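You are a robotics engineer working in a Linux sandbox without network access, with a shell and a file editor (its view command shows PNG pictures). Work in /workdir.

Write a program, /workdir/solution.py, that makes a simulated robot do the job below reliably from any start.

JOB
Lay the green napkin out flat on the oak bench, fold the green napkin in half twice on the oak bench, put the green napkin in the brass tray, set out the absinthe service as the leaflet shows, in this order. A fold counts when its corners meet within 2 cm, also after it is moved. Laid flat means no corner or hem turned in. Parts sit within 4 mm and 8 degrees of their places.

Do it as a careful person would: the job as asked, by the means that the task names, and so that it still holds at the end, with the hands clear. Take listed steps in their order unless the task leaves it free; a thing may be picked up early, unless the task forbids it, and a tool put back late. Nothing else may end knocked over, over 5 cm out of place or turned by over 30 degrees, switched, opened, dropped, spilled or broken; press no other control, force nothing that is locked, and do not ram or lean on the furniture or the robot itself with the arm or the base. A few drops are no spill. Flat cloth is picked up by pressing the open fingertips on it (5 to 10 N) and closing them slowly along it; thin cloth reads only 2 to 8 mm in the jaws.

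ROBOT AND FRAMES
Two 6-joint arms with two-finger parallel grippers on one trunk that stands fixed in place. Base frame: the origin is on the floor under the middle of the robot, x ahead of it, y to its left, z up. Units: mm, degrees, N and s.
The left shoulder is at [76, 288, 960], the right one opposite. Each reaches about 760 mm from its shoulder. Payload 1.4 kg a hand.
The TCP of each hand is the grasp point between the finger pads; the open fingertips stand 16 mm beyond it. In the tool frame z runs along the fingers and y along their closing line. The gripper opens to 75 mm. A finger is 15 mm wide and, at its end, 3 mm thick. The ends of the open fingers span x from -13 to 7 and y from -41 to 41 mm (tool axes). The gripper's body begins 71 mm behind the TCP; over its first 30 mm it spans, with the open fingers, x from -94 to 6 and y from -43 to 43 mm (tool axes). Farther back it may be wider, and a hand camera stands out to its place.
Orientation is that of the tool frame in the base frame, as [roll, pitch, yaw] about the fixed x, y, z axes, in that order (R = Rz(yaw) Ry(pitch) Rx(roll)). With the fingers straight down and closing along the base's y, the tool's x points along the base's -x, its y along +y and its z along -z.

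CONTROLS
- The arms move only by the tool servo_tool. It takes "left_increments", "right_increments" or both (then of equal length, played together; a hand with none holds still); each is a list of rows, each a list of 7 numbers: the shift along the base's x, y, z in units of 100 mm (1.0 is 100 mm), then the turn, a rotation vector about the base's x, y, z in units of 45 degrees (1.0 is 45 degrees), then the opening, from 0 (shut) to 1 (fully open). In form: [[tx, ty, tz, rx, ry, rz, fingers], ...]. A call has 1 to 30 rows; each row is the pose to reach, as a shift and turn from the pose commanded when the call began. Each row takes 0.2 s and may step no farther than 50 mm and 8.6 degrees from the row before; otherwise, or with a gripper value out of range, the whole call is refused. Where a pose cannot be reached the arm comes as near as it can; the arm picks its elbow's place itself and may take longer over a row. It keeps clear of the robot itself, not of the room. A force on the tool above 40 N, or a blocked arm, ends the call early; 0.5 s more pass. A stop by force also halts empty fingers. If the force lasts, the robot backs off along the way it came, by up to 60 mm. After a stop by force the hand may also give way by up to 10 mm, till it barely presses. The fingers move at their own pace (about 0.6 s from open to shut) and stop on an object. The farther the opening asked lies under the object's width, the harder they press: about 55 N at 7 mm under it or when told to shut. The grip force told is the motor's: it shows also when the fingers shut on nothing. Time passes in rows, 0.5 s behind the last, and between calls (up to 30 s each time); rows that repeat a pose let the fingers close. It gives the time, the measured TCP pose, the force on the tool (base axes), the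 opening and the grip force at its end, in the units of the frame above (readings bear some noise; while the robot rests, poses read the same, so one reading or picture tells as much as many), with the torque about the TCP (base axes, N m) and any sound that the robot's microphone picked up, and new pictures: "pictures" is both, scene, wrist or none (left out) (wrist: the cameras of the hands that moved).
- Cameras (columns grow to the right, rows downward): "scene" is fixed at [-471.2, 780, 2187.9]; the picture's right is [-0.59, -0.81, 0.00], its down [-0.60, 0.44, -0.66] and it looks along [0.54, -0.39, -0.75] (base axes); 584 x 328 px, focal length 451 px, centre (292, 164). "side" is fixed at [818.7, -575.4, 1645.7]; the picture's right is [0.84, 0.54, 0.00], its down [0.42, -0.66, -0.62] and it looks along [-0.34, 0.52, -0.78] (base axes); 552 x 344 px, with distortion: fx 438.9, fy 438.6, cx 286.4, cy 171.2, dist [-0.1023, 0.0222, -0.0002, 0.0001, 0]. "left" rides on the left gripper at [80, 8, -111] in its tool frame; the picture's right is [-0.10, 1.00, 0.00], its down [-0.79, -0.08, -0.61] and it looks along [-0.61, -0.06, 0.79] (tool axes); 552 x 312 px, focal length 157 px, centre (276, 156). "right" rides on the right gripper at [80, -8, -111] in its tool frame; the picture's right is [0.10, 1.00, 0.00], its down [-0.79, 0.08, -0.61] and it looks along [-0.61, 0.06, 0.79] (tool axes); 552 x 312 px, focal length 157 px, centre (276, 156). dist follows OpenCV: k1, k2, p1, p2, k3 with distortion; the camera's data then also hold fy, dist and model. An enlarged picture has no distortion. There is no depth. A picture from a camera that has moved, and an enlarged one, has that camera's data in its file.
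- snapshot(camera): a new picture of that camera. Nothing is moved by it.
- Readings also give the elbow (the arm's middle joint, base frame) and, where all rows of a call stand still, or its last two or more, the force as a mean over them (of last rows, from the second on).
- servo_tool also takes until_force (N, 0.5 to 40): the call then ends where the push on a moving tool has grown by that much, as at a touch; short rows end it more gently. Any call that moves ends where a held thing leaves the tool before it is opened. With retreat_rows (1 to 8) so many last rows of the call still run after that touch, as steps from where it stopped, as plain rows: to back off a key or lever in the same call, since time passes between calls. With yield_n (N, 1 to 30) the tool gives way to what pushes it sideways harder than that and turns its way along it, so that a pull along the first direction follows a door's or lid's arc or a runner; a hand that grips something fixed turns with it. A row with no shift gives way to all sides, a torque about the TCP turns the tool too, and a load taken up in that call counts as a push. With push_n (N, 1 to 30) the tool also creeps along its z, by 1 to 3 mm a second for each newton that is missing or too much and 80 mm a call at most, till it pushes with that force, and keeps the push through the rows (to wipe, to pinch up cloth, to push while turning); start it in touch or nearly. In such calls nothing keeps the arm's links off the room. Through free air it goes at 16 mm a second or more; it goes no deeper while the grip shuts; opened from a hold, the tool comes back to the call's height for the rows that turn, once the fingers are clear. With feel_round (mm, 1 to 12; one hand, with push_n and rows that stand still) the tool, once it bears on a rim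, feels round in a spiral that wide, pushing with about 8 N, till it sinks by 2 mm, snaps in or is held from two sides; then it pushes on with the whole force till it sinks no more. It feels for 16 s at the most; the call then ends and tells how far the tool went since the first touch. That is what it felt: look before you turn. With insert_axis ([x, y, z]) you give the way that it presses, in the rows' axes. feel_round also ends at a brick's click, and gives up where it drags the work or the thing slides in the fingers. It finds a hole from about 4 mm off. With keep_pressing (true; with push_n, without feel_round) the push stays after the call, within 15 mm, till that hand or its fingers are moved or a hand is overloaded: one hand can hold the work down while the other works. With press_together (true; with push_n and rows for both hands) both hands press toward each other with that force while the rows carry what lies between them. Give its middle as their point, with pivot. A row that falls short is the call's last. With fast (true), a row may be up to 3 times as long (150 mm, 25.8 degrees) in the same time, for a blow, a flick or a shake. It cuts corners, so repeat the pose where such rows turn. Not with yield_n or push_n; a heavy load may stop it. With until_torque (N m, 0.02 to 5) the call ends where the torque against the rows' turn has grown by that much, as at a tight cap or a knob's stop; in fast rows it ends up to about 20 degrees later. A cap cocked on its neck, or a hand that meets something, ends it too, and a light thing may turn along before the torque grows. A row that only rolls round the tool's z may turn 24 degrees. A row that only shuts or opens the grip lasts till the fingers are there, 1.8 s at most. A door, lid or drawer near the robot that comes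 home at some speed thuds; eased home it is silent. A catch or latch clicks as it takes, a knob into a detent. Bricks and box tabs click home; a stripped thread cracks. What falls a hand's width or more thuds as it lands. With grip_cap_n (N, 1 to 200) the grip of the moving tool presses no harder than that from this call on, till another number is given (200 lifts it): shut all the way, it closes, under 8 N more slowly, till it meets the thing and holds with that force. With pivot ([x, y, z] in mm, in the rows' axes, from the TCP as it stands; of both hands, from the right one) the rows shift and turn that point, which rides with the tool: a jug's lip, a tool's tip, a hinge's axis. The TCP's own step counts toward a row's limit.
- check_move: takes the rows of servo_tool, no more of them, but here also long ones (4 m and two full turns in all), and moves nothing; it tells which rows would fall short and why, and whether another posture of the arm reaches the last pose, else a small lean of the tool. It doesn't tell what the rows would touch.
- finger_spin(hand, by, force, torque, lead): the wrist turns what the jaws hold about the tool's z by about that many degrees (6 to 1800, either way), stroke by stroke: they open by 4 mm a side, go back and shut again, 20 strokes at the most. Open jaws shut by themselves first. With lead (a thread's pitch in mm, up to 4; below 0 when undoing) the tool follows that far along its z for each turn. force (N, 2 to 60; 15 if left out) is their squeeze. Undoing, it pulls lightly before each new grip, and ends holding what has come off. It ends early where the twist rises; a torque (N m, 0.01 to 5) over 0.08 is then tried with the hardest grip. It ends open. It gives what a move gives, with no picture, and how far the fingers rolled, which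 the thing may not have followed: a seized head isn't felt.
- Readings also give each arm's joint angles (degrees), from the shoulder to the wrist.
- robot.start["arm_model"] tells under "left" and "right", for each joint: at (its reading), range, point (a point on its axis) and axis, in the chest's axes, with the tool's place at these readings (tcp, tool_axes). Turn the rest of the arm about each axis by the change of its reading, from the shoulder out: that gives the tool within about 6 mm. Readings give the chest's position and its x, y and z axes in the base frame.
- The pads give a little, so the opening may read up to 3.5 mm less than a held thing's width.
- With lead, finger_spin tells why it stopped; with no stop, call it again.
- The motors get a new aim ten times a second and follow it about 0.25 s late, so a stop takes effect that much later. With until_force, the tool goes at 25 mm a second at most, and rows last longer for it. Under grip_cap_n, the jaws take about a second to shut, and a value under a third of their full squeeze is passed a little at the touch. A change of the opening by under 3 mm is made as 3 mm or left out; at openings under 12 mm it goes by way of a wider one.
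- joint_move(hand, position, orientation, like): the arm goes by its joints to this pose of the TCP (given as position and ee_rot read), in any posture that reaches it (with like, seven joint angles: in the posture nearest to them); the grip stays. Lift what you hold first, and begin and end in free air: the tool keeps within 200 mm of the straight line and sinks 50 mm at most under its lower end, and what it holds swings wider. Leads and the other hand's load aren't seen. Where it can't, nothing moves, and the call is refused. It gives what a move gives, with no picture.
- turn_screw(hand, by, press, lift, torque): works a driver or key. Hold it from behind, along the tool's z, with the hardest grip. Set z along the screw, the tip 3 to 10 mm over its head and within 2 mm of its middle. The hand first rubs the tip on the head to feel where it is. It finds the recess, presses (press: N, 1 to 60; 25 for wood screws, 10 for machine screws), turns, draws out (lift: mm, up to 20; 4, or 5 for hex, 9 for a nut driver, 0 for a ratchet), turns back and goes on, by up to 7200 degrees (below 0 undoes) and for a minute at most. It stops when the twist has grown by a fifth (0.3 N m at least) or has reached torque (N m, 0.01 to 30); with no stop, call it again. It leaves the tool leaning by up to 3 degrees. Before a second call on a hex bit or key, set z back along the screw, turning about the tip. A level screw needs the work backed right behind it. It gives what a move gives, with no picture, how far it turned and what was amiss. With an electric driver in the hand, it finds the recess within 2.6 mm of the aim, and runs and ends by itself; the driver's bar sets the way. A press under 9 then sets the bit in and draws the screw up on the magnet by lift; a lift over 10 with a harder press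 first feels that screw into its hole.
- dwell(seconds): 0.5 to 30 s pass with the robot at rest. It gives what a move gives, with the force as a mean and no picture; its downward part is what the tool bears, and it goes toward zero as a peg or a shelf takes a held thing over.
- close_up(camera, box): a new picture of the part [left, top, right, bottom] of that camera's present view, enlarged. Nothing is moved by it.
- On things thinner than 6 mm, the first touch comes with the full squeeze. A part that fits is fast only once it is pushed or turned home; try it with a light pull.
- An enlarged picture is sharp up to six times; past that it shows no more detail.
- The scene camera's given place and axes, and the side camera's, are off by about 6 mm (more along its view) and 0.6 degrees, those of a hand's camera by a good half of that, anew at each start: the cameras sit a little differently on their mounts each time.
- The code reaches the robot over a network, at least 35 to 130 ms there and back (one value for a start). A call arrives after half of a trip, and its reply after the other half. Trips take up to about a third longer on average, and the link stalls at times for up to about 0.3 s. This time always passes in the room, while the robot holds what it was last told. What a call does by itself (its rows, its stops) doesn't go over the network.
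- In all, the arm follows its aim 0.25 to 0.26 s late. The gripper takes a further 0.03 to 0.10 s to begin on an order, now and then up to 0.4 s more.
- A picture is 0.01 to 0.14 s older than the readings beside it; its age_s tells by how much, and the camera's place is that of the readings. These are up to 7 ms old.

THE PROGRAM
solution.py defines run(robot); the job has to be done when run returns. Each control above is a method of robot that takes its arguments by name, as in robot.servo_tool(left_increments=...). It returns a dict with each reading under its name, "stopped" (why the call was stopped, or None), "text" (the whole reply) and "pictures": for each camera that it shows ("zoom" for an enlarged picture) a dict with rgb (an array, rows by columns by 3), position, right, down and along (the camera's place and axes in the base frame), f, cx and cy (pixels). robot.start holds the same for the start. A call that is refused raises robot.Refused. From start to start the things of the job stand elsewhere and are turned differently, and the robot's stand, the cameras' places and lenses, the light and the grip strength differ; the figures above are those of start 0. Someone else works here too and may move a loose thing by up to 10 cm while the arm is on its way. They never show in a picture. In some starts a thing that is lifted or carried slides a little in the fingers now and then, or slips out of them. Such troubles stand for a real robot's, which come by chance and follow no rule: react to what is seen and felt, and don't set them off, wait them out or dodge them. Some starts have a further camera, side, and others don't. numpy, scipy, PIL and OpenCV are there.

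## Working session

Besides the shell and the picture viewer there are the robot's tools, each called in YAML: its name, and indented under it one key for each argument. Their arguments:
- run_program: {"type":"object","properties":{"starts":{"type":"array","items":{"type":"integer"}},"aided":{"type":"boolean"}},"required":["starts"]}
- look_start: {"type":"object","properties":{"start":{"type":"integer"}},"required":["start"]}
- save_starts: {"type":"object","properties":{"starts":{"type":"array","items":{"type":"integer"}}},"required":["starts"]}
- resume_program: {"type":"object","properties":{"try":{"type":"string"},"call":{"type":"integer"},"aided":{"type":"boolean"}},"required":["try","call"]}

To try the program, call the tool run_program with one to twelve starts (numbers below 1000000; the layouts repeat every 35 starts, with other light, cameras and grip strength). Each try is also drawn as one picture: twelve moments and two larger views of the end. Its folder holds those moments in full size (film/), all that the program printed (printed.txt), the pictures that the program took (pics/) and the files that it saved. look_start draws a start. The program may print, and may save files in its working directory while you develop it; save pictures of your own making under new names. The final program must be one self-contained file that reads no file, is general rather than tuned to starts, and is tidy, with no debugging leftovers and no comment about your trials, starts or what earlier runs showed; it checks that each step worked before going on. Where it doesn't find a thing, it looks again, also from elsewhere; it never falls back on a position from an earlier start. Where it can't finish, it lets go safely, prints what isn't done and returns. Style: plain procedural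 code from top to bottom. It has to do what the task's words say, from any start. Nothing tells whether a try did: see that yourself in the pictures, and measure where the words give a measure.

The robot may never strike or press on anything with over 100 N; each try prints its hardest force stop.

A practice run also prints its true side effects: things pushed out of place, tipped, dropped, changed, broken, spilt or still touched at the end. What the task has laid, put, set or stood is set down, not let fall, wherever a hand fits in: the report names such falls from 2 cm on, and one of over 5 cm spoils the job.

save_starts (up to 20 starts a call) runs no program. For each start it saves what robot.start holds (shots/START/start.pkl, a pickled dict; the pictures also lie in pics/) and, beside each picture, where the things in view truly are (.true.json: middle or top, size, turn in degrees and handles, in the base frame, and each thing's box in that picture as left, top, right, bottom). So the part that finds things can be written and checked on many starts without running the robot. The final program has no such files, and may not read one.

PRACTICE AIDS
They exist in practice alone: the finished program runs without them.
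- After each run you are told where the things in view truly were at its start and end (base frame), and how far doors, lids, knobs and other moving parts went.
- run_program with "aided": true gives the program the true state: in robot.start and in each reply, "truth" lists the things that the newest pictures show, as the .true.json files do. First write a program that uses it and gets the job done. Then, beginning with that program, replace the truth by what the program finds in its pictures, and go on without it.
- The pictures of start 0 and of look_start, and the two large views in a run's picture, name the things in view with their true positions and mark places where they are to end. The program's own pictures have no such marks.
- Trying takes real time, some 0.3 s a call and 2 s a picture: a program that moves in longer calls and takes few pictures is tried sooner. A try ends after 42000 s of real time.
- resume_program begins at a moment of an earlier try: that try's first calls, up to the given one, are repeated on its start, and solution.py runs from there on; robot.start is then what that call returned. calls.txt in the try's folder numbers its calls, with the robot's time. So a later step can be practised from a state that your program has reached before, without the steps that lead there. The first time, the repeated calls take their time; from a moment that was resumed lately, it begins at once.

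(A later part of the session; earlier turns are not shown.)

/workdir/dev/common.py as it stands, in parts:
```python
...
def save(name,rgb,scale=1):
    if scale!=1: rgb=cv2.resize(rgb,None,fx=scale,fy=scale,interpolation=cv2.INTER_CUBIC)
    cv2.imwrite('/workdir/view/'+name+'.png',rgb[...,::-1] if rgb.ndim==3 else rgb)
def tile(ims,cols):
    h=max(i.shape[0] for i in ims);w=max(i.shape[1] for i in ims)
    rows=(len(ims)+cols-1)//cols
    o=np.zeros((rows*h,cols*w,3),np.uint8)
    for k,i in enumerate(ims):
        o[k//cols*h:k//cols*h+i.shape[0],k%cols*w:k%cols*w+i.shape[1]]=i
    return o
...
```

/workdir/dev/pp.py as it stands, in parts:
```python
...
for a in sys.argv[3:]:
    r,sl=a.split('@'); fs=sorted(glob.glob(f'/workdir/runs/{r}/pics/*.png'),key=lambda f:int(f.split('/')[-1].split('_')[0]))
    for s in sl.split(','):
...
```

run_program:
  starts: [1063,1064,1065,1066,1067,1068,1069,1079,1080,1082,1083,1084]

```text
start 1063: the program ran to its end; ended at 1464 s after 643 calls; force stops 0; side effects: none; picture: runs/129_start1063/film.png
truly, at the start (base frame, mm): green napkin middle [449.0, 4.0, 758.0], its own corners [[386.0, 15.0, 736.0], [438.0, -104.0, 736.0], [442.0, 9.0, 806.0], [460.0, 126.0, 736.0]], 18% lying open; oak bench top [537.0, 120.0, 735.0], turned -90.0 degrees; linen tray top [336.0, 347.0, 739.0], turned -114.0 degrees; walnut serving plank middle [478.0, -359.0, 766.0], turned -91.0 degrees; reservoir glass middle [359.0, -404.0, 789.0], turned 163.0 degrees; small carafe middle [225.0, -403.0, 800.0], turned 10.0 degrees; absinthe miniature middle [309.0, -297.0, 784.0], turned -178.0 degrees; dripper bowl middle [241.0, -277.0, 756.0], turned -135.0 degrees; absinthe sugar cube middle [218.0, -488.0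, 752.0], turned -35.0 degrees; carafe stopper middle [274.0, -476.0, 759.0], turned 147.0 degrees; stirrer middle [332.0, -471.0, 803.0], turned -91.0 degrees; absinthe board middle [363.0, -358.0, 753.0], turned -91.0 degrees; brass tray middle [336.0, 347.0, 746.0], turned -114.0 degrees
truly, at the end (base frame, mm): green napkin middle [317.0, 354.0, 741.0], its own corners [[355.0, 234.0, 742.0], [354.0, 233.0, 740.0], [354.0, 232.0, 741.0], [351.0, 234.0, 742.0]], 26% lying open; oak bench top [537.0, 120.0, 735.0], turned -90.0 degrees; linen tray top [327.0, 358.0, 739.0], turned -117.0 degrees; walnut serving plank middle [478.0, -359.0, 766.0], turned -91.0 degrees; reservoir glass middle [479.0, -282.0, 797.0], turned 163.0 degrees; small carafe middle [477.0, -352.0, 808.0], turned 10.0 degrees; absinthe miniature middle [478.0, -412.0, 792.0], turned -179.0 degrees; dripper bowl middle [479.0, -282.0, 843.0], turned -139.0 degrees; absinthe sugar cube middle [478.0, -282.0, 842.0], turned 0.0 degrees; carafe stopper middle [477.0, -353.0, 866.0], turned 140.0 degrees; stirrer middle [477.0, -458.0, 821.0], turned -86.0 degrees; brass tray middle [327.0, 358.0, 746.0], turned -117.0 degrees; absinthe board middle [363.0, -358.0, 753.0], turned -91.0 degrees; teal t-shirt middle [533.0, 644.0, 783.0], its own corners (two of the hem, then the upper outer ends) [[541.0, 550.0, 743.0], [513.0, 654.0, 741.0], [662.0, 564.0, 751.0], [473.0, 575.0, 740.0]], the middle of its top edge [565.0, 755.0, 743.0], 12% lying open

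start 1064: the program ran to its end; ended at 2026 s after 899 calls; force stops 0; side effects: none; picture: runs/129_start1064/film.png
truly, at the start (base frame, mm): green napkin middle [499.0, 104.0, 758.0], its own corners [[436.0, 115.0, 736.0], [488.0, -4.0, 736.0], [492.0, 109.0, 806.0], [510.0, 226.0, 736.0]], 18% lying open; oak bench top [587.0, 220.0, 735.0], turned -90.0 degrees; linen tray top [413.0, 422.0, 739.0], turned -105.0 degrees; walnut serving plank middle [522.0, -163.0, 766.0], turned 82.0 degrees; reservoir glass middle [416.0, -179.0, 789.0], turned 115.0 degrees; small carafe middle [382.0, -295.0, 800.0], turned -105.0 degrees; absinthe miniature middle [436.0, -368.0, 784.0], turned 4.0 degrees; dripper bowl middle [260.0, -162.0, 756.0], turned 50.0 degrees; absinthe sugar cube middle [253.0, -237.0, 752.0], turned 14.0 degrees; carafe stopper middle [536.0, -331.0, 759.0], turned -159.0 degrees; stirrer middle [366.0, -379.0, 804.0], turned -91.0 degrees; absinthe board middle [396.0, -265.0, 753.0], turned -90.0 degrees; brass tray middle [413.0, 422.0, 746.0], turned -105.0 degrees
truly, at the end (base frame, mm): green napkin middle [401.0, 434.0, 741.0], its own corners [[464.0, 326.0, 742.0], [468.0, 327.0, 740.0], [466.0, 323.0, 740.0], [464.0, 326.0, 741.0]], 26% lying open; oak bench top [587.0, 220.0, 735.0], turned -90.0 degrees; linen tray top [400.0, 432.0, 739.0], turned -106.0 degrees; walnut serving plank middle [522.0, -163.0, 766.0], turned 82.0 degrees; reservoir glass middle [512.0, -240.0, 797.0], turned 108.0 degrees; small carafe middle [523.0, -170.0, 808.0], turned -112.0 degrees; absinthe miniature middle [531.0, -111.0, 792.0], turned -3.0 degrees; dripper bowl middle [511.0, -240.0, 843.0], turned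 42.0 degrees; absinthe sugar cube middle [510.0, -239.0, 842.0], turned -9.0 degrees; carafe stopper middle [522.0, -169.0, 866.0], turned -135.0 degrees; stirrer middle [538.0, -66.0, 821.0], turned -96.0 degrees; absinthe board middle [396.0, -265.0, 753.0], turned -90.0 degrees; brass tray middle [400.0, 432.0, 746.0], turned -106.0 degrees

start 1065: the program ran to its end; ended at 1870 s after 1244 calls; force stops 0; side effects: none; picture: runs/129_start1065/film.png
truly, at the start (base frame, mm): green napkin middle [449.0, 4.0, 758.0], its own corners [[386.0, 15.0, 736.0], [438.0, -104.0, 736.0], [442.0, 9.0, 806.0], [460.0, 126.0, 736.0]], 18% lying open; oak bench top [537.0, 120.0, 735.0], turned -90.0 degrees; linen tray top [352.0, 366.0, 739.0], turned -99.0 degrees; walnut serving plank middle [484.0, -396.0, 766.0], turned 90.0 degrees; reservoir glass middle [411.0, -159.0, 761.0], turned -166.0 degrees; small carafe middle [348.0, -381.0, 800.0], turned 120.0 degrees; absinthe miniature middle [199.0, -177.0, 750.0], turned -179.0 degrees; dripper bowl middle [270.0, -280.0, 756.0], turned -90.0 degrees; absinthe sugar cube middle [204.0, -309.0, 752.0], turned -35.0 degrees; carafe stopper middle [210.0, -396.0, 759.0], turned 121.0 degrees; stirrer middle [315.0, -479.0, 804.0], turned -90.0 degrees; absinthe board middle [345.0, -365.0, 753.0], turned -90.0 degrees; brass tray middle [352.0, 366.0, 746.0], turned -99.0 degrees; small wooden bin middle [668.0, -365.0, 772.0], turned -58.0 degrees
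truly, at the end (base frame, mm): green napkin middle [346.0, 365.0, 741.0], its own corners [[425.0, 268.0, 742.0], [420.0, 262.0, 740.0], [421.0, 262.0, 740.0], [422.0, 266.0, 741.0]], 26% lying open; oak bench top [537.0, 120.0, 735.0], turned -90.0 degrees; linen tray top [352.0, 366.0, 739.0], turned -99.0 degrees; walnut serving plank middle [484.0, -396.0, 766.0], turned 90.0 degrees; reservoir glass middle [483.0, -474.0, 797.0], turned 106.0 degrees; small carafe middle [483.0, -403.0, 808.0], turned 133.0 degrees; absinthe miniature middle [484.0, -345.0, 792.0], turned -177.0 degrees; dripper bowl middle [484.0, -474.0, 843.0], turned -90.0 degrees; absinthe sugar cube middle [484.0, -474.0, 842.0], turned 90.0 degrees; carafe stopper middle [484.0, -403.0, 866.0], turned 152.0 degrees; stirrer middle [485.0, -299.0, 821.0], turned -100.0 degrees; brass tray middle [352.0, 366.0, 746.0], turned -99.0 degrees; absinthe board middle [345.0, -365.0, 753.0], turned -90.0 degrees; small wooden bin middle [668.0, -365.0, 772.0], turned -58.0 degrees; teal t-shirt middle [533.0, 644.0, 783.0], its own corners (two of the hem, then the upper outer ends) [[541.0, 550.0, 743.0], [513.0, 654.0, 741.0], [662.0, 564.0, 751.0], [473.0, 575.0, 740.0]], the middle of its top edge [565.0, 755.0, 743.0], 12% lying open

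start 1066: the program ran to its end; ended at 1576 s after 701 calls; force stops 0; side effects: service stirrer on the floor; picture: runs/129_start1066/film.png
truly, at the start (base frame, mm): green napkin middle [499.0, 104.0, 758.0], its own corners [[436.0, 115.0, 736.0], [488.0, -4.0, 736.0], [492.0, 109.0, 806.0], [510.0, 226.0, 736.0]], 18% lying open; oak bench top [587.0, 220.0, 735.0], turned -90.0 degrees; linen tray top [421.0, 402.0, 739.0], turned -92.0 degrees; walnut serving plank middle [499.0, -253.0, 766.0], turned -88.0 degrees; reservoir glass middle [395.0, -162.0, 789.0], turned -88.0 degrees; small carafe middle [248.0, -340.0, 800.0], turned 64.0 degrees; absinthe miniature middle [422.0, -331.0, 784.0], turned 166.0 degrees; dripper bowl middle [242.0, -250.0, 756.0], turned -75.0 degrees; absinthe sugar cube middle [283.0, -132.0, 752.0], turned 41.0 degrees; carafe stopper middle [346.0, -284.0, 759.0], turned -14.0 degrees; stirrer middle [359.0, -373.0, 803.0], turned -88.0 degrees; absinthe board middle [384.0, -258.0, 753.0], turned -88.0 degrees; brass tray middle [421.0, 402.0, 746.0], turned -92.0 degrees
truly, at the end (base frame, mm): green napkin middle [428.0, 422.0, 741.0], its own corners [[521.0, 337.0, 745.0], [515.0, 333.0, 740.0], [525.0, 335.0, 740.0], [519.0, 335.0, 742.0]], 26% lying open; oak bench top [587.0, 220.0, 735.0], turned -90.0 degrees; linen tray top [424.0, 416.0, 739.0], turned -92.0 degrees; walnut serving plank middle [499.0, -253.0, 766.0], turned -88.0 degrees; reservoir glass middle [496.0, -176.0, 797.0], turned -87.0 degrees; small carafe middle [498.0, -246.0, 808.0], turned 67.0 degrees; absinthe miniature middle [500.0, -306.0, 792.0], turned 169.0 degrees; dripper bowl middle [496.0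, -176.0, 843.0], turned -74.0 degrees; absinthe sugar cube middle [496.0, -175.0, 842.0], turned -88.0 degrees; carafe stopper middle [497.0, -247.0, 866.0], turned -11.0 degrees; stirrer middle [534.0, -903.0, 5.0], turned -70.0 degrees; absinthe board middle [384.0, -258.0, 753.0], turned -88.0 degrees; brass tray middle [424.0, 416.0, 746.0], turned -92.0 degrees
Not done: setting out the service (the stirrer is not to be seen).

start 1067: the program ran to its end; ended at 1989 s after 878 calls; force stops 0; side effects: none; picture: runs/129_start1067/film.png
truly, at the start (base frame, mm): green napkin middle [499.0, 104.0, 758.0], its own corners [[436.0, 115.0, 736.0], [488.0, -4.0, 736.0], [492.0, 109.0, 806.0], [510.0, 226.0, 736.0]], 18% lying open; oak bench top [587.0, 220.0, 735.0], turned -90.0 degrees; linen tray top [390.0, 345.0, 739.0], turned -58.0 degrees; walnut serving plank middle [510.0, -265.0, 766.0], turned -90.0 degrees; reservoir glass middle [385.0, -56.0, 762.0], turned -131.0 degrees; small carafe middle [392.0, -224.0, 800.0], turned -43.0 degrees; absinthe miniature middle [243.0, -281.0, 784.0], turned 88.0 degrees; dripper bowl middle [285.0, -185.0, 756.0], turned 56.0 degrees; absinthe sugar cube middle [402.0, -357.0, 752.0], turned 48.0 degrees; carafe stopper middle [311.0, -392.0, 759.0], turned -16.0 degrees; stirrer middle [365.0, -377.0, 803.0], turned -90.0 degrees; absinthe board middle [395.0, -265.0, 753.0], turned -90.0 degrees; brass tray middle [390.0, 345.0, 746.0], turned -58.0 degrees
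truly, at the end (base frame, mm): green napkin middle [381.0, 361.0, 741.0], its own corners [[355.0, 245.0, 746.0], [355.0, 236.0, 740.0], [355.0, 233.0, 746.0], [351.0, 241.0, 746.0]], 27% lying open; oak bench top [587.0, 220.0, 735.0], turned -90.0 degrees; linen tray top [394.0, 360.0, 739.0], turned -52.0 degrees; walnut serving plank middle [510.0, -265.0, 766.0], turned -90.0 degrees; reservoir glass middle [511.0, -188.0, 797.0], turned -147.0 degrees; small carafe middle [510.0, -258.0, 808.0], turned -41.0 degrees; absinthe miniature middle [511.0, -318.0, 792.0], turned 90.0 degrees; dripper bowl middle [511.0, -188.0, 843.0], turned 44.0 degrees; absinthe sugar cube middle [512.0, -187.0, 842.0], turned -91.0 degrees; carafe stopper middle [510.0, -258.0, 866.0], turned -14.0 degrees; stirrer middle [511.0, -366.0, 821.0], turned -87.0 degrees; brass tray middle [394.0, 360.0, 746.0], turned -52.0 degrees; absinthe board middle [395.0, -265.0, 753.0], turned -90.0 degrees

start 1068: the program ran to its end; ended at 1670 s after 754 calls; force stops 0; side effects: none; picture: runs/129_start1068/film.png
truly, at the start (base frame, mm): green napkin middle [501.0, 104.0, 758.0], its own corners [[436.0, 114.0, 736.0], [488.0, -4.0, 736.0], [503.0, 130.0, 800.0], [511.0, 225.0, 736.0]], 18% lying open; oak bench top [587.0, 220.0, 735.0], turned -90.0 degrees; linen tray top [430.0, 361.0, 739.0], turned -82.0 degrees; walnut serving plank middle [507.0, -249.0, 766.0], turned -87.0 degrees; reservoir glass middle [402.0, -159.0, 789.0], turned -87.0 degrees; small carafe middle [292.0, -220.0, 800.0], turned -5.0 degrees; absinthe miniature middle [378.0, -331.0, 784.0], turned -88.0 degrees; dripper bowl middle [297.0, -137.0, 756.0], turned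 67.0 degrees; absinthe sugar cube middle [207.0, -231.0, 743.0], turned -82.0 degrees; carafe stopper middle [269.0, -387.0, 759.0], turned 133.0 degrees; stirrer middle [368.0, -368.0, 803.0], turned -87.0 degrees; absinthe board middle [392.0, -255.0, 753.0], turned -87.0 degrees; brass tray middle [430.0, 361.0, 746.0], turned -82.0 degrees
truly, at the end (base frame, mm): green napkin middle [411.0, 367.0, 741.0], its own corners [[492.0, 272.0, 744.0], [495.0, 271.0, 740.0], [494.0, 268.0, 740.0], [490.0, 272.0, 743.0]], 26% lying open; oak bench top [587.0, 220.0, 735.0], turned -90.0 degrees; linen tray top [415.0, 376.0, 739.0], turned -95.0 degrees; walnut serving plank middle [507.0, -249.0, 766.0], turned -87.0 degrees; reservoir glass middle [502.0, -170.0, 797.0], turned -83.0 degrees; small carafe middle [507.0, -244.0, 808.0], turned -1.0 degrees; absinthe miniature middle [510.0, -301.0, 792.0], turned -84.0 degrees; dripper bowl middle [501.0, -170.0, 843.0], turned 47.0 degrees; absinthe sugar cube middle [501.0, -170.0, 842.0], turned -177.0 degrees; carafe stopper middle [506.0, -243.0, 866.0], turned 137.0 degrees; stirrer middle [514.0, -346.0, 821.0], turned -91.0 degrees; brass tray middle [415.0, 376.0, 746.0], turned -95.0 degrees; absinthe board middle [392.0, -255.0, 753.0], turned -87.0 degrees

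start 1069: the program ran to its end; ended at 1467 s after 657 calls; force stops 0; side effects: none; picture: runs/129_start1069/film.png
truly, at the start (base frame, mm): green napkin middle [451.0, 104.0, 758.0], its own corners [[386.0, 114.0, 736.0], [438.0, -4.0, 736.0], [442.0, 110.0, 806.0], [447.0, 231.0, 740.0]], 18% lying open; oak bench top [537.0, 220.0, 735.0], turned -90.0 degrees; linen tray top [374.0, 341.0, 739.0], turned -107.0 degrees; walnut serving plank middle [464.0, -155.0, 766.0], turned 90.0 degrees; reservoir glass middle [207.0, -343.0, 789.0], turned 90.0 degrees; small carafe middle [324.0, -240.0, 800.0], turned -90.0 degrees; absinthe miniature middle [207.0, -236.0, 784.0], turned -138.0 degrees; dripper bowl middle [264.0, -143.0, 756.0], turned 151.0 degrees; absinthe sugar cube middle [355.0, -370.0, 752.0], turned -151.0 degrees; carafe stopper middle [191.0, -169.0, 759.0], turned 75.0 degrees; stirrer middle [318.0, -367.0, 803.0], turned -86.0 degrees; absinthe board middle [339.0, -253.0, 753.0], turned -86.0 degrees; brass tray middle [374.0, 341.0, 746.0], turned -107.0 degrees
truly, at the end (base frame, mm): green napkin middle [371.0, 360.0, 741.0], its own corners [[408.0, 241.0, 750.0], [410.0, 242.0, 740.0], [410.0, 238.0, 741.0], [407.0, 240.0, 742.0]], 26% lying open; oak bench top [537.0, 220.0, 735.0], turned -90.0 degrees; linen tray top [364.0, 357.0, 739.0], turned -120.0 degrees; walnut serving plank middle [464.0, -155.0, 766.0], turned 90.0 degrees; reservoir glass middle [463.0, -233.0, 797.0], turned 89.0 degrees; small carafe middle [463.0, -161.0, 808.0], turned -88.0 degrees; absinthe miniature middle [464.0, -104.0, 792.0], turned -139.0 degrees; dripper bowl middle [463.0, -233.0, 843.0], turned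 151.0 degrees; absinthe sugar cube middle [463.0, -233.0, 842.0], turned -180.0 degrees; carafe stopper middle [463.0, -161.0, 866.0], turned 11.0 degrees; stirrer middle [464.0, -55.0, 821.0], turned -85.0 degrees; brass tray middle [364.0, 357.0, 746.0], turned -120.0 degrees; absinthe board middle [339.0, -253.0, 753.0], turned -86.0 degrees; small wooden bin middle [664.0, -254.0, 772.0], turned -109.0 degrees

start 1079: the program ran to its end; ended at 2188 s after 949 calls; force stops 0; side effects: service stopper on the floor; picture: runs/129_start1079/film.png
truly, at the start (base frame, mm): green napkin middle [549.0, 54.0, 758.0], its own corners [[486.0, 65.0, 736.0], [538.0, -54.0, 736.0], [542.0, 59.0, 806.0], [560.0, 176.0, 736.0]], 18% lying open; oak bench top [637.0, 170.0, 735.0], turned -90.0 degrees; linen tray top [466.0, 349.0, 739.0], turned -93.0 degrees; walnut serving plank middle [560.0, -315.0, 766.0], turned -90.0 degrees; reservoir glass middle [460.0, -220.0, 789.0], turned -90.0 degrees; small carafe middle [460.0, -305.0, 800.0], turned -90.0 degrees; absinthe miniature middle [408.0, -368.0, 784.0], turned -29.0 degrees; dripper bowl middle [337.0, -212.0, 756.0], turned 90.0 degrees; absinthe sugar cube middle [388.0, -168.0, 747.0], turned -50.0 degrees; carafe stopper middle [283.0, -418.0, 759.0], turned 20.0 degrees; stirrer middle [415.0, -429.0, 804.0], turned -90.0 degrees; absinthe board middle [445.0, -315.0, 753.0], turned -90.0 degrees; brass tray middle [466.0, 349.0, 746.0], turned -93.0 degrees
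truly, at the end (base frame, mm): green napkin middle [449.0, 356.0, 741.0], its own corners [[526.0, 254.0, 742.0], [523.0, 254.0, 740.0], [522.0, 253.0, 740.0], [525.0, 254.0, 742.0]], 26% lying open; oak bench top [637.0, 170.0, 735.0], turned -90.0 degrees; linen tray top [464.0, 365.0, 739.0], turned -93.0 degrees; walnut serving plank middle [560.0, -315.0, 766.0], turned -90.0 degrees; reservoir glass middle [560.0, -238.0, 797.0], turned -91.0 degrees; small carafe middle [559.0, -309.0, 808.0], turned -92.0 degrees; absinthe miniature middle [561.0, -367.0, 792.0], turned -25.0 degrees; dripper bowl middle [560.0, -239.0, 843.0], turned -83.0 degrees; absinthe sugar cube middle [559.0, -239.0, 842.0], turned 1.0 degrees; stirrer middle [415.0, -429.0, 803.0], turned -90.0 degrees; absinthe board middle [445.0, -315.0, 753.0], turned -90.0 degrees; brass tray middle [464.0, 365.0, 746.0], turned -93.0 degrees
Not done: setting out the service (the stopper is not to be seen).

start 1080: the program ran to its end; ended at 2387 s after 1015 calls; force stops 0; side effects: none; picture: runs/129_start1080/film.png
truly, at the start (base frame, mm): green napkin middle [451.0, 54.0, 758.0], its own corners [[386.0, 65.0, 736.0], [438.0, -54.0, 736.0], [450.0, 75.0, 801.0], [472.0, 169.0, 738.0]], 18% lying open; oak bench top [537.0, 170.0, 735.0], turned -90.0 degrees; linen tray top [368.0, 274.0, 739.0], turned -71.0 degrees; walnut serving plank middle [471.0, -315.0, 766.0], turned -91.0 degrees; reservoir glass middle [326.0, -209.0, 789.0], turned -71.0 degrees; small carafe middle [359.0, -363.0, 800.0], turned -89.0 degrees; absinthe miniature middle [281.0, -425.0, 784.0], turned -91.0 degrees; dripper bowl middle [207.0, -414.0, 756.0], turned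 -19.0 degrees; absinthe sugar cube middle [196.0, -277.0, 752.0], turned 18.0 degrees; carafe stopper middle [245.0, -206.0, 759.0], turned 0.0 degrees; stirrer middle [325.0, -427.0, 803.0], turned -91.0 degrees; brass tray middle [368.0, 274.0, 746.0], turned -71.0 degrees; absinthe board middle [356.0, -314.0, 753.0], turned -91.0 degrees
truly, at the end (base frame, mm): green napkin middle [356.0, 280.0, 742.0], its own corners [[309.0, 171.0, 744.0], [299.0, 163.0, 740.0], [298.0, 164.0, 742.0], [301.0, 168.0, 743.0]], 26% lying open; oak bench top [537.0, 170.0, 735.0], turned -90.0 degrees; linen tray top [367.0, 285.0, 739.0], turned -71.0 degrees; walnut serving plank middle [471.0, -315.0, 766.0], turned -91.0 degrees; reservoir glass middle [472.0, -239.0, 797.0], turned -72.0 degrees; small carafe middle [470.0, -309.0, 808.0], turned -91.0 degrees; absinthe miniature middle [471.0, -368.0, 792.0], turned -94.0 degrees; dripper bowl middle [471.0, -239.0, 843.0], turned -22.0 degrees; absinthe sugar cube middle [472.0, -241.0, 842.0], turned -1.0 degrees; carafe stopper middle [470.0, -310.0, 866.0], turned -2.0 degrees; stirrer middle [470.0, -415.0, 821.0], turned -89.0 degrees; absinthe board middle [356.0, -314.0, 753.0], turned -91.0 degrees; brass tray middle [367.0, 285.0, 746.0], turned -71.0 degrees; small wooden bin middle [658.0, -342.0, 772.0], turned -74.0 degrees

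start 1082: the program ran to its end; ended at 1386 s after 606 calls; force stops 0; side effects: none; picture: runs/129_start1082/film.png
truly, at the start (base frame, mm): green napkin middle [499.0, 104.0, 758.0], its own corners [[436.0, 115.0, 736.0], [488.0, -4.0, 736.0], [492.0, 109.0, 806.0], [510.0, 226.0, 736.0]], 18% lying open; oak bench top [587.0, 220.0, 735.0], turned -90.0 degrees; linen tray top [431.0, 451.0, 739.0], turned -68.0 degrees; walnut serving plank middle [525.0, -159.0, 766.0], turned -89.0 degrees; reservoir glass middle [398.0, -158.0, 789.0], turned -91.0 degrees; small carafe middle [269.0, -159.0, 800.0], turned 122.0 degrees; absinthe miniature middle [507.0, -366.0, 784.0], turned 49.0 degrees; dripper bowl middle [249.0, -367.0, 756.0], turned -31.0 degrees; absinthe sugar cube middle [479.0, -319.0, 752.0], turned 37.0 degrees; carafe stopper middle [448.0, -256.0, 759.0], turned -132.0 degrees; stirrer middle [350.0, -364.0, 803.0], turned -91.0 degrees; absinthe board middle [382.0, -252.0, 753.0], turned -91.0 degrees; brass tray middle [431.0, 451.0, 746.0], turned -68.0 degrees
truly, at the end (base frame, mm): green napkin middle [416.0, 466.0, 741.0], its own corners [[514.0, 386.0, 742.0], [514.0, 389.0, 740.0], [514.0, 386.0, 740.0], [512.0, 385.0, 741.0]], 26% lying open; oak bench top [587.0, 220.0, 735.0], turned -90.0 degrees; linen tray top [414.0, 463.0, 739.0], turned -88.0 degrees; walnut serving plank middle [526.0, -159.0, 766.0], turned -89.0 degrees; reservoir glass middle [523.0, -80.0, 797.0], turned -90.0 degrees; small carafe middle [525.0, -152.0, 808.0], turned 122.0 degrees; absinthe miniature middle [526.0, -211.0, 792.0], turned 50.0 degrees; dripper bowl middle [524.0, -81.0, 843.0], turned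 -30.0 degrees; absinthe sugar cube middle [524.0, -81.0, 842.0], turned 91.0 degrees; carafe stopper middle [525.0, -153.0, 866.0], turned -132.0 degrees; stirrer middle [528.0, -254.0, 821.0], turned -92.0 degrees; absinthe board middle [382.0, -252.0, 753.0], turned -91.0 degrees; brass tray middle [414.0, 463.0, 746.0], turned -88.0 degrees

start 1083: the program ran to its end; ended at 1513 s after 676 calls; force stops 0; side effects: none; picture: runs/129_start1083/film.png
truly, at the start (base frame, mm): green napkin middle [499.0, 104.0, 758.0], its own corners [[436.0, 115.0, 736.0], [488.0, -4.0, 736.0], [492.0, 109.0, 806.0], [510.0, 226.0, 736.0]], 18% lying open; oak bench top [587.0, 220.0, 735.0], turned -90.0 degrees; linen tray top [391.0, 362.0, 739.0], turned -78.0 degrees; walnut serving plank middle [512.0, -249.0, 766.0], turned -85.0 degrees; reservoir glass middle [283.0, -278.0, 789.0], turned 100.0 degrees; small carafe middle [411.0, -248.0, 800.0], turned -85.0 degrees; absinthe miniature middle [235.0, -144.0, 784.0], turned -42.0 degrees; dripper bowl middle [310.0, -147.0, 756.0], turned 140.0 degrees; absinthe sugar cube middle [435.0, -375.0, 752.0], turned 51.0 degrees; carafe stopper middle [288.0, -340.0, 759.0], turned 122.0 degrees; stirrer middle [377.0, -376.0, 803.0], turned -85.0 degrees; absinthe board middle [397.0, -260.0, 753.0], turned -85.0 degrees; brass tray middle [391.0, 362.0, 746.0], turned -78.0 degrees
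truly, at the end (base frame, mm): green napkin middle [402.0, 366.0, 741.0], its own corners [[354.0, 249.0, 742.0], [356.0, 249.0, 740.0], [356.0, 248.0, 741.0], [353.0, 250.0, 741.0]], 26% lying open; oak bench top [587.0, 220.0, 735.0], turned -90.0 degrees; linen tray top [397.0, 373.0, 739.0], turned -74.0 degrees; walnut serving plank middle [512.0, -249.0, 766.0], turned -85.0 degrees; reservoir glass middle [505.0, -173.0, 797.0], turned 105.0 degrees; small carafe middle [512.0, -243.0, 808.0], turned -80.0 degrees; absinthe miniature middle [516.0, -301.0, 792.0], turned -37.0 degrees; dripper bowl middle [505.0, -172.0, 843.0], turned 146.0 degrees; absinthe sugar cube middle [504.0, -171.0, 842.0], turned 5.0 degrees; carafe stopper middle [511.0, -243.0, 866.0], turned 126.0 degrees; stirrer middle [519.0, -349.0, 821.0], turned -110.0 degrees; brass tray middle [397.0, 373.0, 746.0], turned -74.0 degrees; absinthe board middle [397.0, -260.0, 753.0], turned -85.0 degrees

start 1084: the program ran to its end; ended at 1367 s after 641 calls; force stops 0; side effects: none; picture: runs/129_start1084/film.png
truly, at the start (base frame, mm): green napkin middle [499.0, 104.0, 758.0], its own corners [[436.0, 115.0, 736.0], [488.0, -4.0, 736.0], [492.0, 109.0, 806.0], [510.0, 226.0, 736.0]], 18% lying open; oak bench top [587.0, 220.0, 735.0], turned -90.0 degrees; linen tray top [424.0, 410.0, 739.0], turned -111.0 degrees; walnut serving plank middle [510.0, -265.0, 766.0], turned -90.0 degrees; reservoir glass middle [267.0, -340.0, 789.0], turned 115.0 degrees; small carafe middle [242.0, -246.0, 800.0], turned 172.0 degrees; absinthe miniature middle [312.0, -213.0, 784.0], turned 117.0 degrees; dripper bowl middle [393.0, -253.0, 756.0], turned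 38.0 degrees; absinthe sugar cube middle [220.0, -176.0, 743.0], turned 175.0 degrees; carafe stopper middle [316.0, -118.0, 750.0], turned -113.0 degrees; stirrer middle [365.0, -379.0, 803.0], turned -90.0 degrees; absinthe board middle [395.0, -265.0, 753.0], turned -90.0 degrees; brass tray middle [424.0, 410.0, 746.0], turned -111.0 degrees
truly, at the end (base frame, mm): green napkin middle [433.0, 423.0, 741.0], its own corners [[483.0, 309.0, 743.0], [483.0, 309.0, 740.0], [484.0, 306.0, 740.0], [484.0, 307.0, 742.0]], 26% lying open; oak bench top [587.0, 220.0, 735.0], turned -90.0 degrees; linen tray top [423.0, 422.0, 739.0], turned -115.0 degrees; walnut serving plank middle [510.0, -265.0, 766.0], turned -90.0 degrees; reservoir glass middle [510.0, -187.0, 797.0], turned 116.0 degrees; small carafe middle [510.0, -258.0, 808.0], turned 174.0 degrees; absinthe miniature middle [509.0, -317.0, 792.0], turned 118.0 degrees; dripper bowl middle [509.0, -187.0, 843.0], turned 40.0 degrees; absinthe sugar cube middle [508.0, -188.0, 842.0], turned 91.0 degrees; carafe stopper middle [510.0, -258.0, 866.0], turned -111.0 degrees; stirrer middle [509.0, -364.0, 821.0], turned -118.0 degrees; absinthe board middle [395.0, -265.0, 753.0], turned -90.0 degrees; brass tray middle [423.0, 422.0, 746.0], turned -115.0 degrees; small wooden bin middle [667.0, -294.0, 772.0], turned -94.0 degrees
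```

```bash
cd /workdir; cp solution.py dev/final_129.py; cd dev; cat > zz.py <<'E'
import sys
from common import *
cols,w=int(sys.argv[1]),int(sys.argv[2]); ims=[]
for a in sys.argv[3:]:
    r,rg=a.split('@'); lo,hi=map(int,rg.split(':'))
    for f in sorted(glob.glob(f'/workdir/runs/{r}/pics/*.png'),key=lambda f:int(os.path.basename(f).split('_')[0])):
        if lo<=int(os.path.basename(f).split('_')[0])<=hi:
            im=cv2.imread(f)[...,::-1]; im=cv2.resize((255*(im/255.)**.75).astype(np.uint8),(w,int(w*.565)),interpolation=cv2.INTER_AREA); cv2.putText(im,r[-4:]+' '+os.path.basename(f)[:-4],(3,14),0,.45,(255,255,0),1); ims.append(im)
while len(ims)%cols: ims.append(ims[0]*0)
save('z',tile(ims,cols)); print(len(ims))
E
for s in 1066 1079; do echo $s; ls ../runs/129_start$s/pics/*.png | xargs -n1 basename | sort -n | tail -62 | sed 's/.png//;s/_zoom/z/;s/_right/r/' | tr '\n' ' '; echo; done; cat ../runs/129_start1066/pics/$(ls ../runs/129_start1066/pics | grep json | sort -n | tail -1)
```

```text
1066
514z 516z 518z 520z 524z 532z 534z 535z 562z 564z 566z 569z 572z 580z 582z 583z 604z 606z 608z 610z 615z 623z 625z 626z 634z 636z 638z 641z 644z 652z 654z 655z 662z 664z 666z 668z 671z 680z 682z 683z 695z 697z 699z 701z 706z 714z 716z 717z 727z 729z 731z 733z 735r 737r 739r 741r 743r 745r 747z 749z 751z 754z 
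1079
792r 794r 796z 798z 801z 807z 809z 811z 813z 818z 823z 825z 827z 829z 836z 842z 844z 846z 848z 853z 858z 860z 862z 864z 867z 875z 878z 886z 888z 890z 892z 896z 904z 906z 907z 930z 932z 934z 936z 940z 948z 950z 951z 958z 960z 962z 964z 971z 982z 984z 987z 989z 991r 993r 995r 997r 999r 1001r 1003z 1005z 1007z 1009z 
{"position": [463.5, -100.6, 1015.8], "right": [-0.5949, -0.6892, 0.4137], "down": [-0.7314, 0.6776, 0.077], "along": [-0.3335, -0.2567, -0.9071], "f": 699.9, "cx": 295.2, "cy": 437.9, "age_s": 0.031}
```

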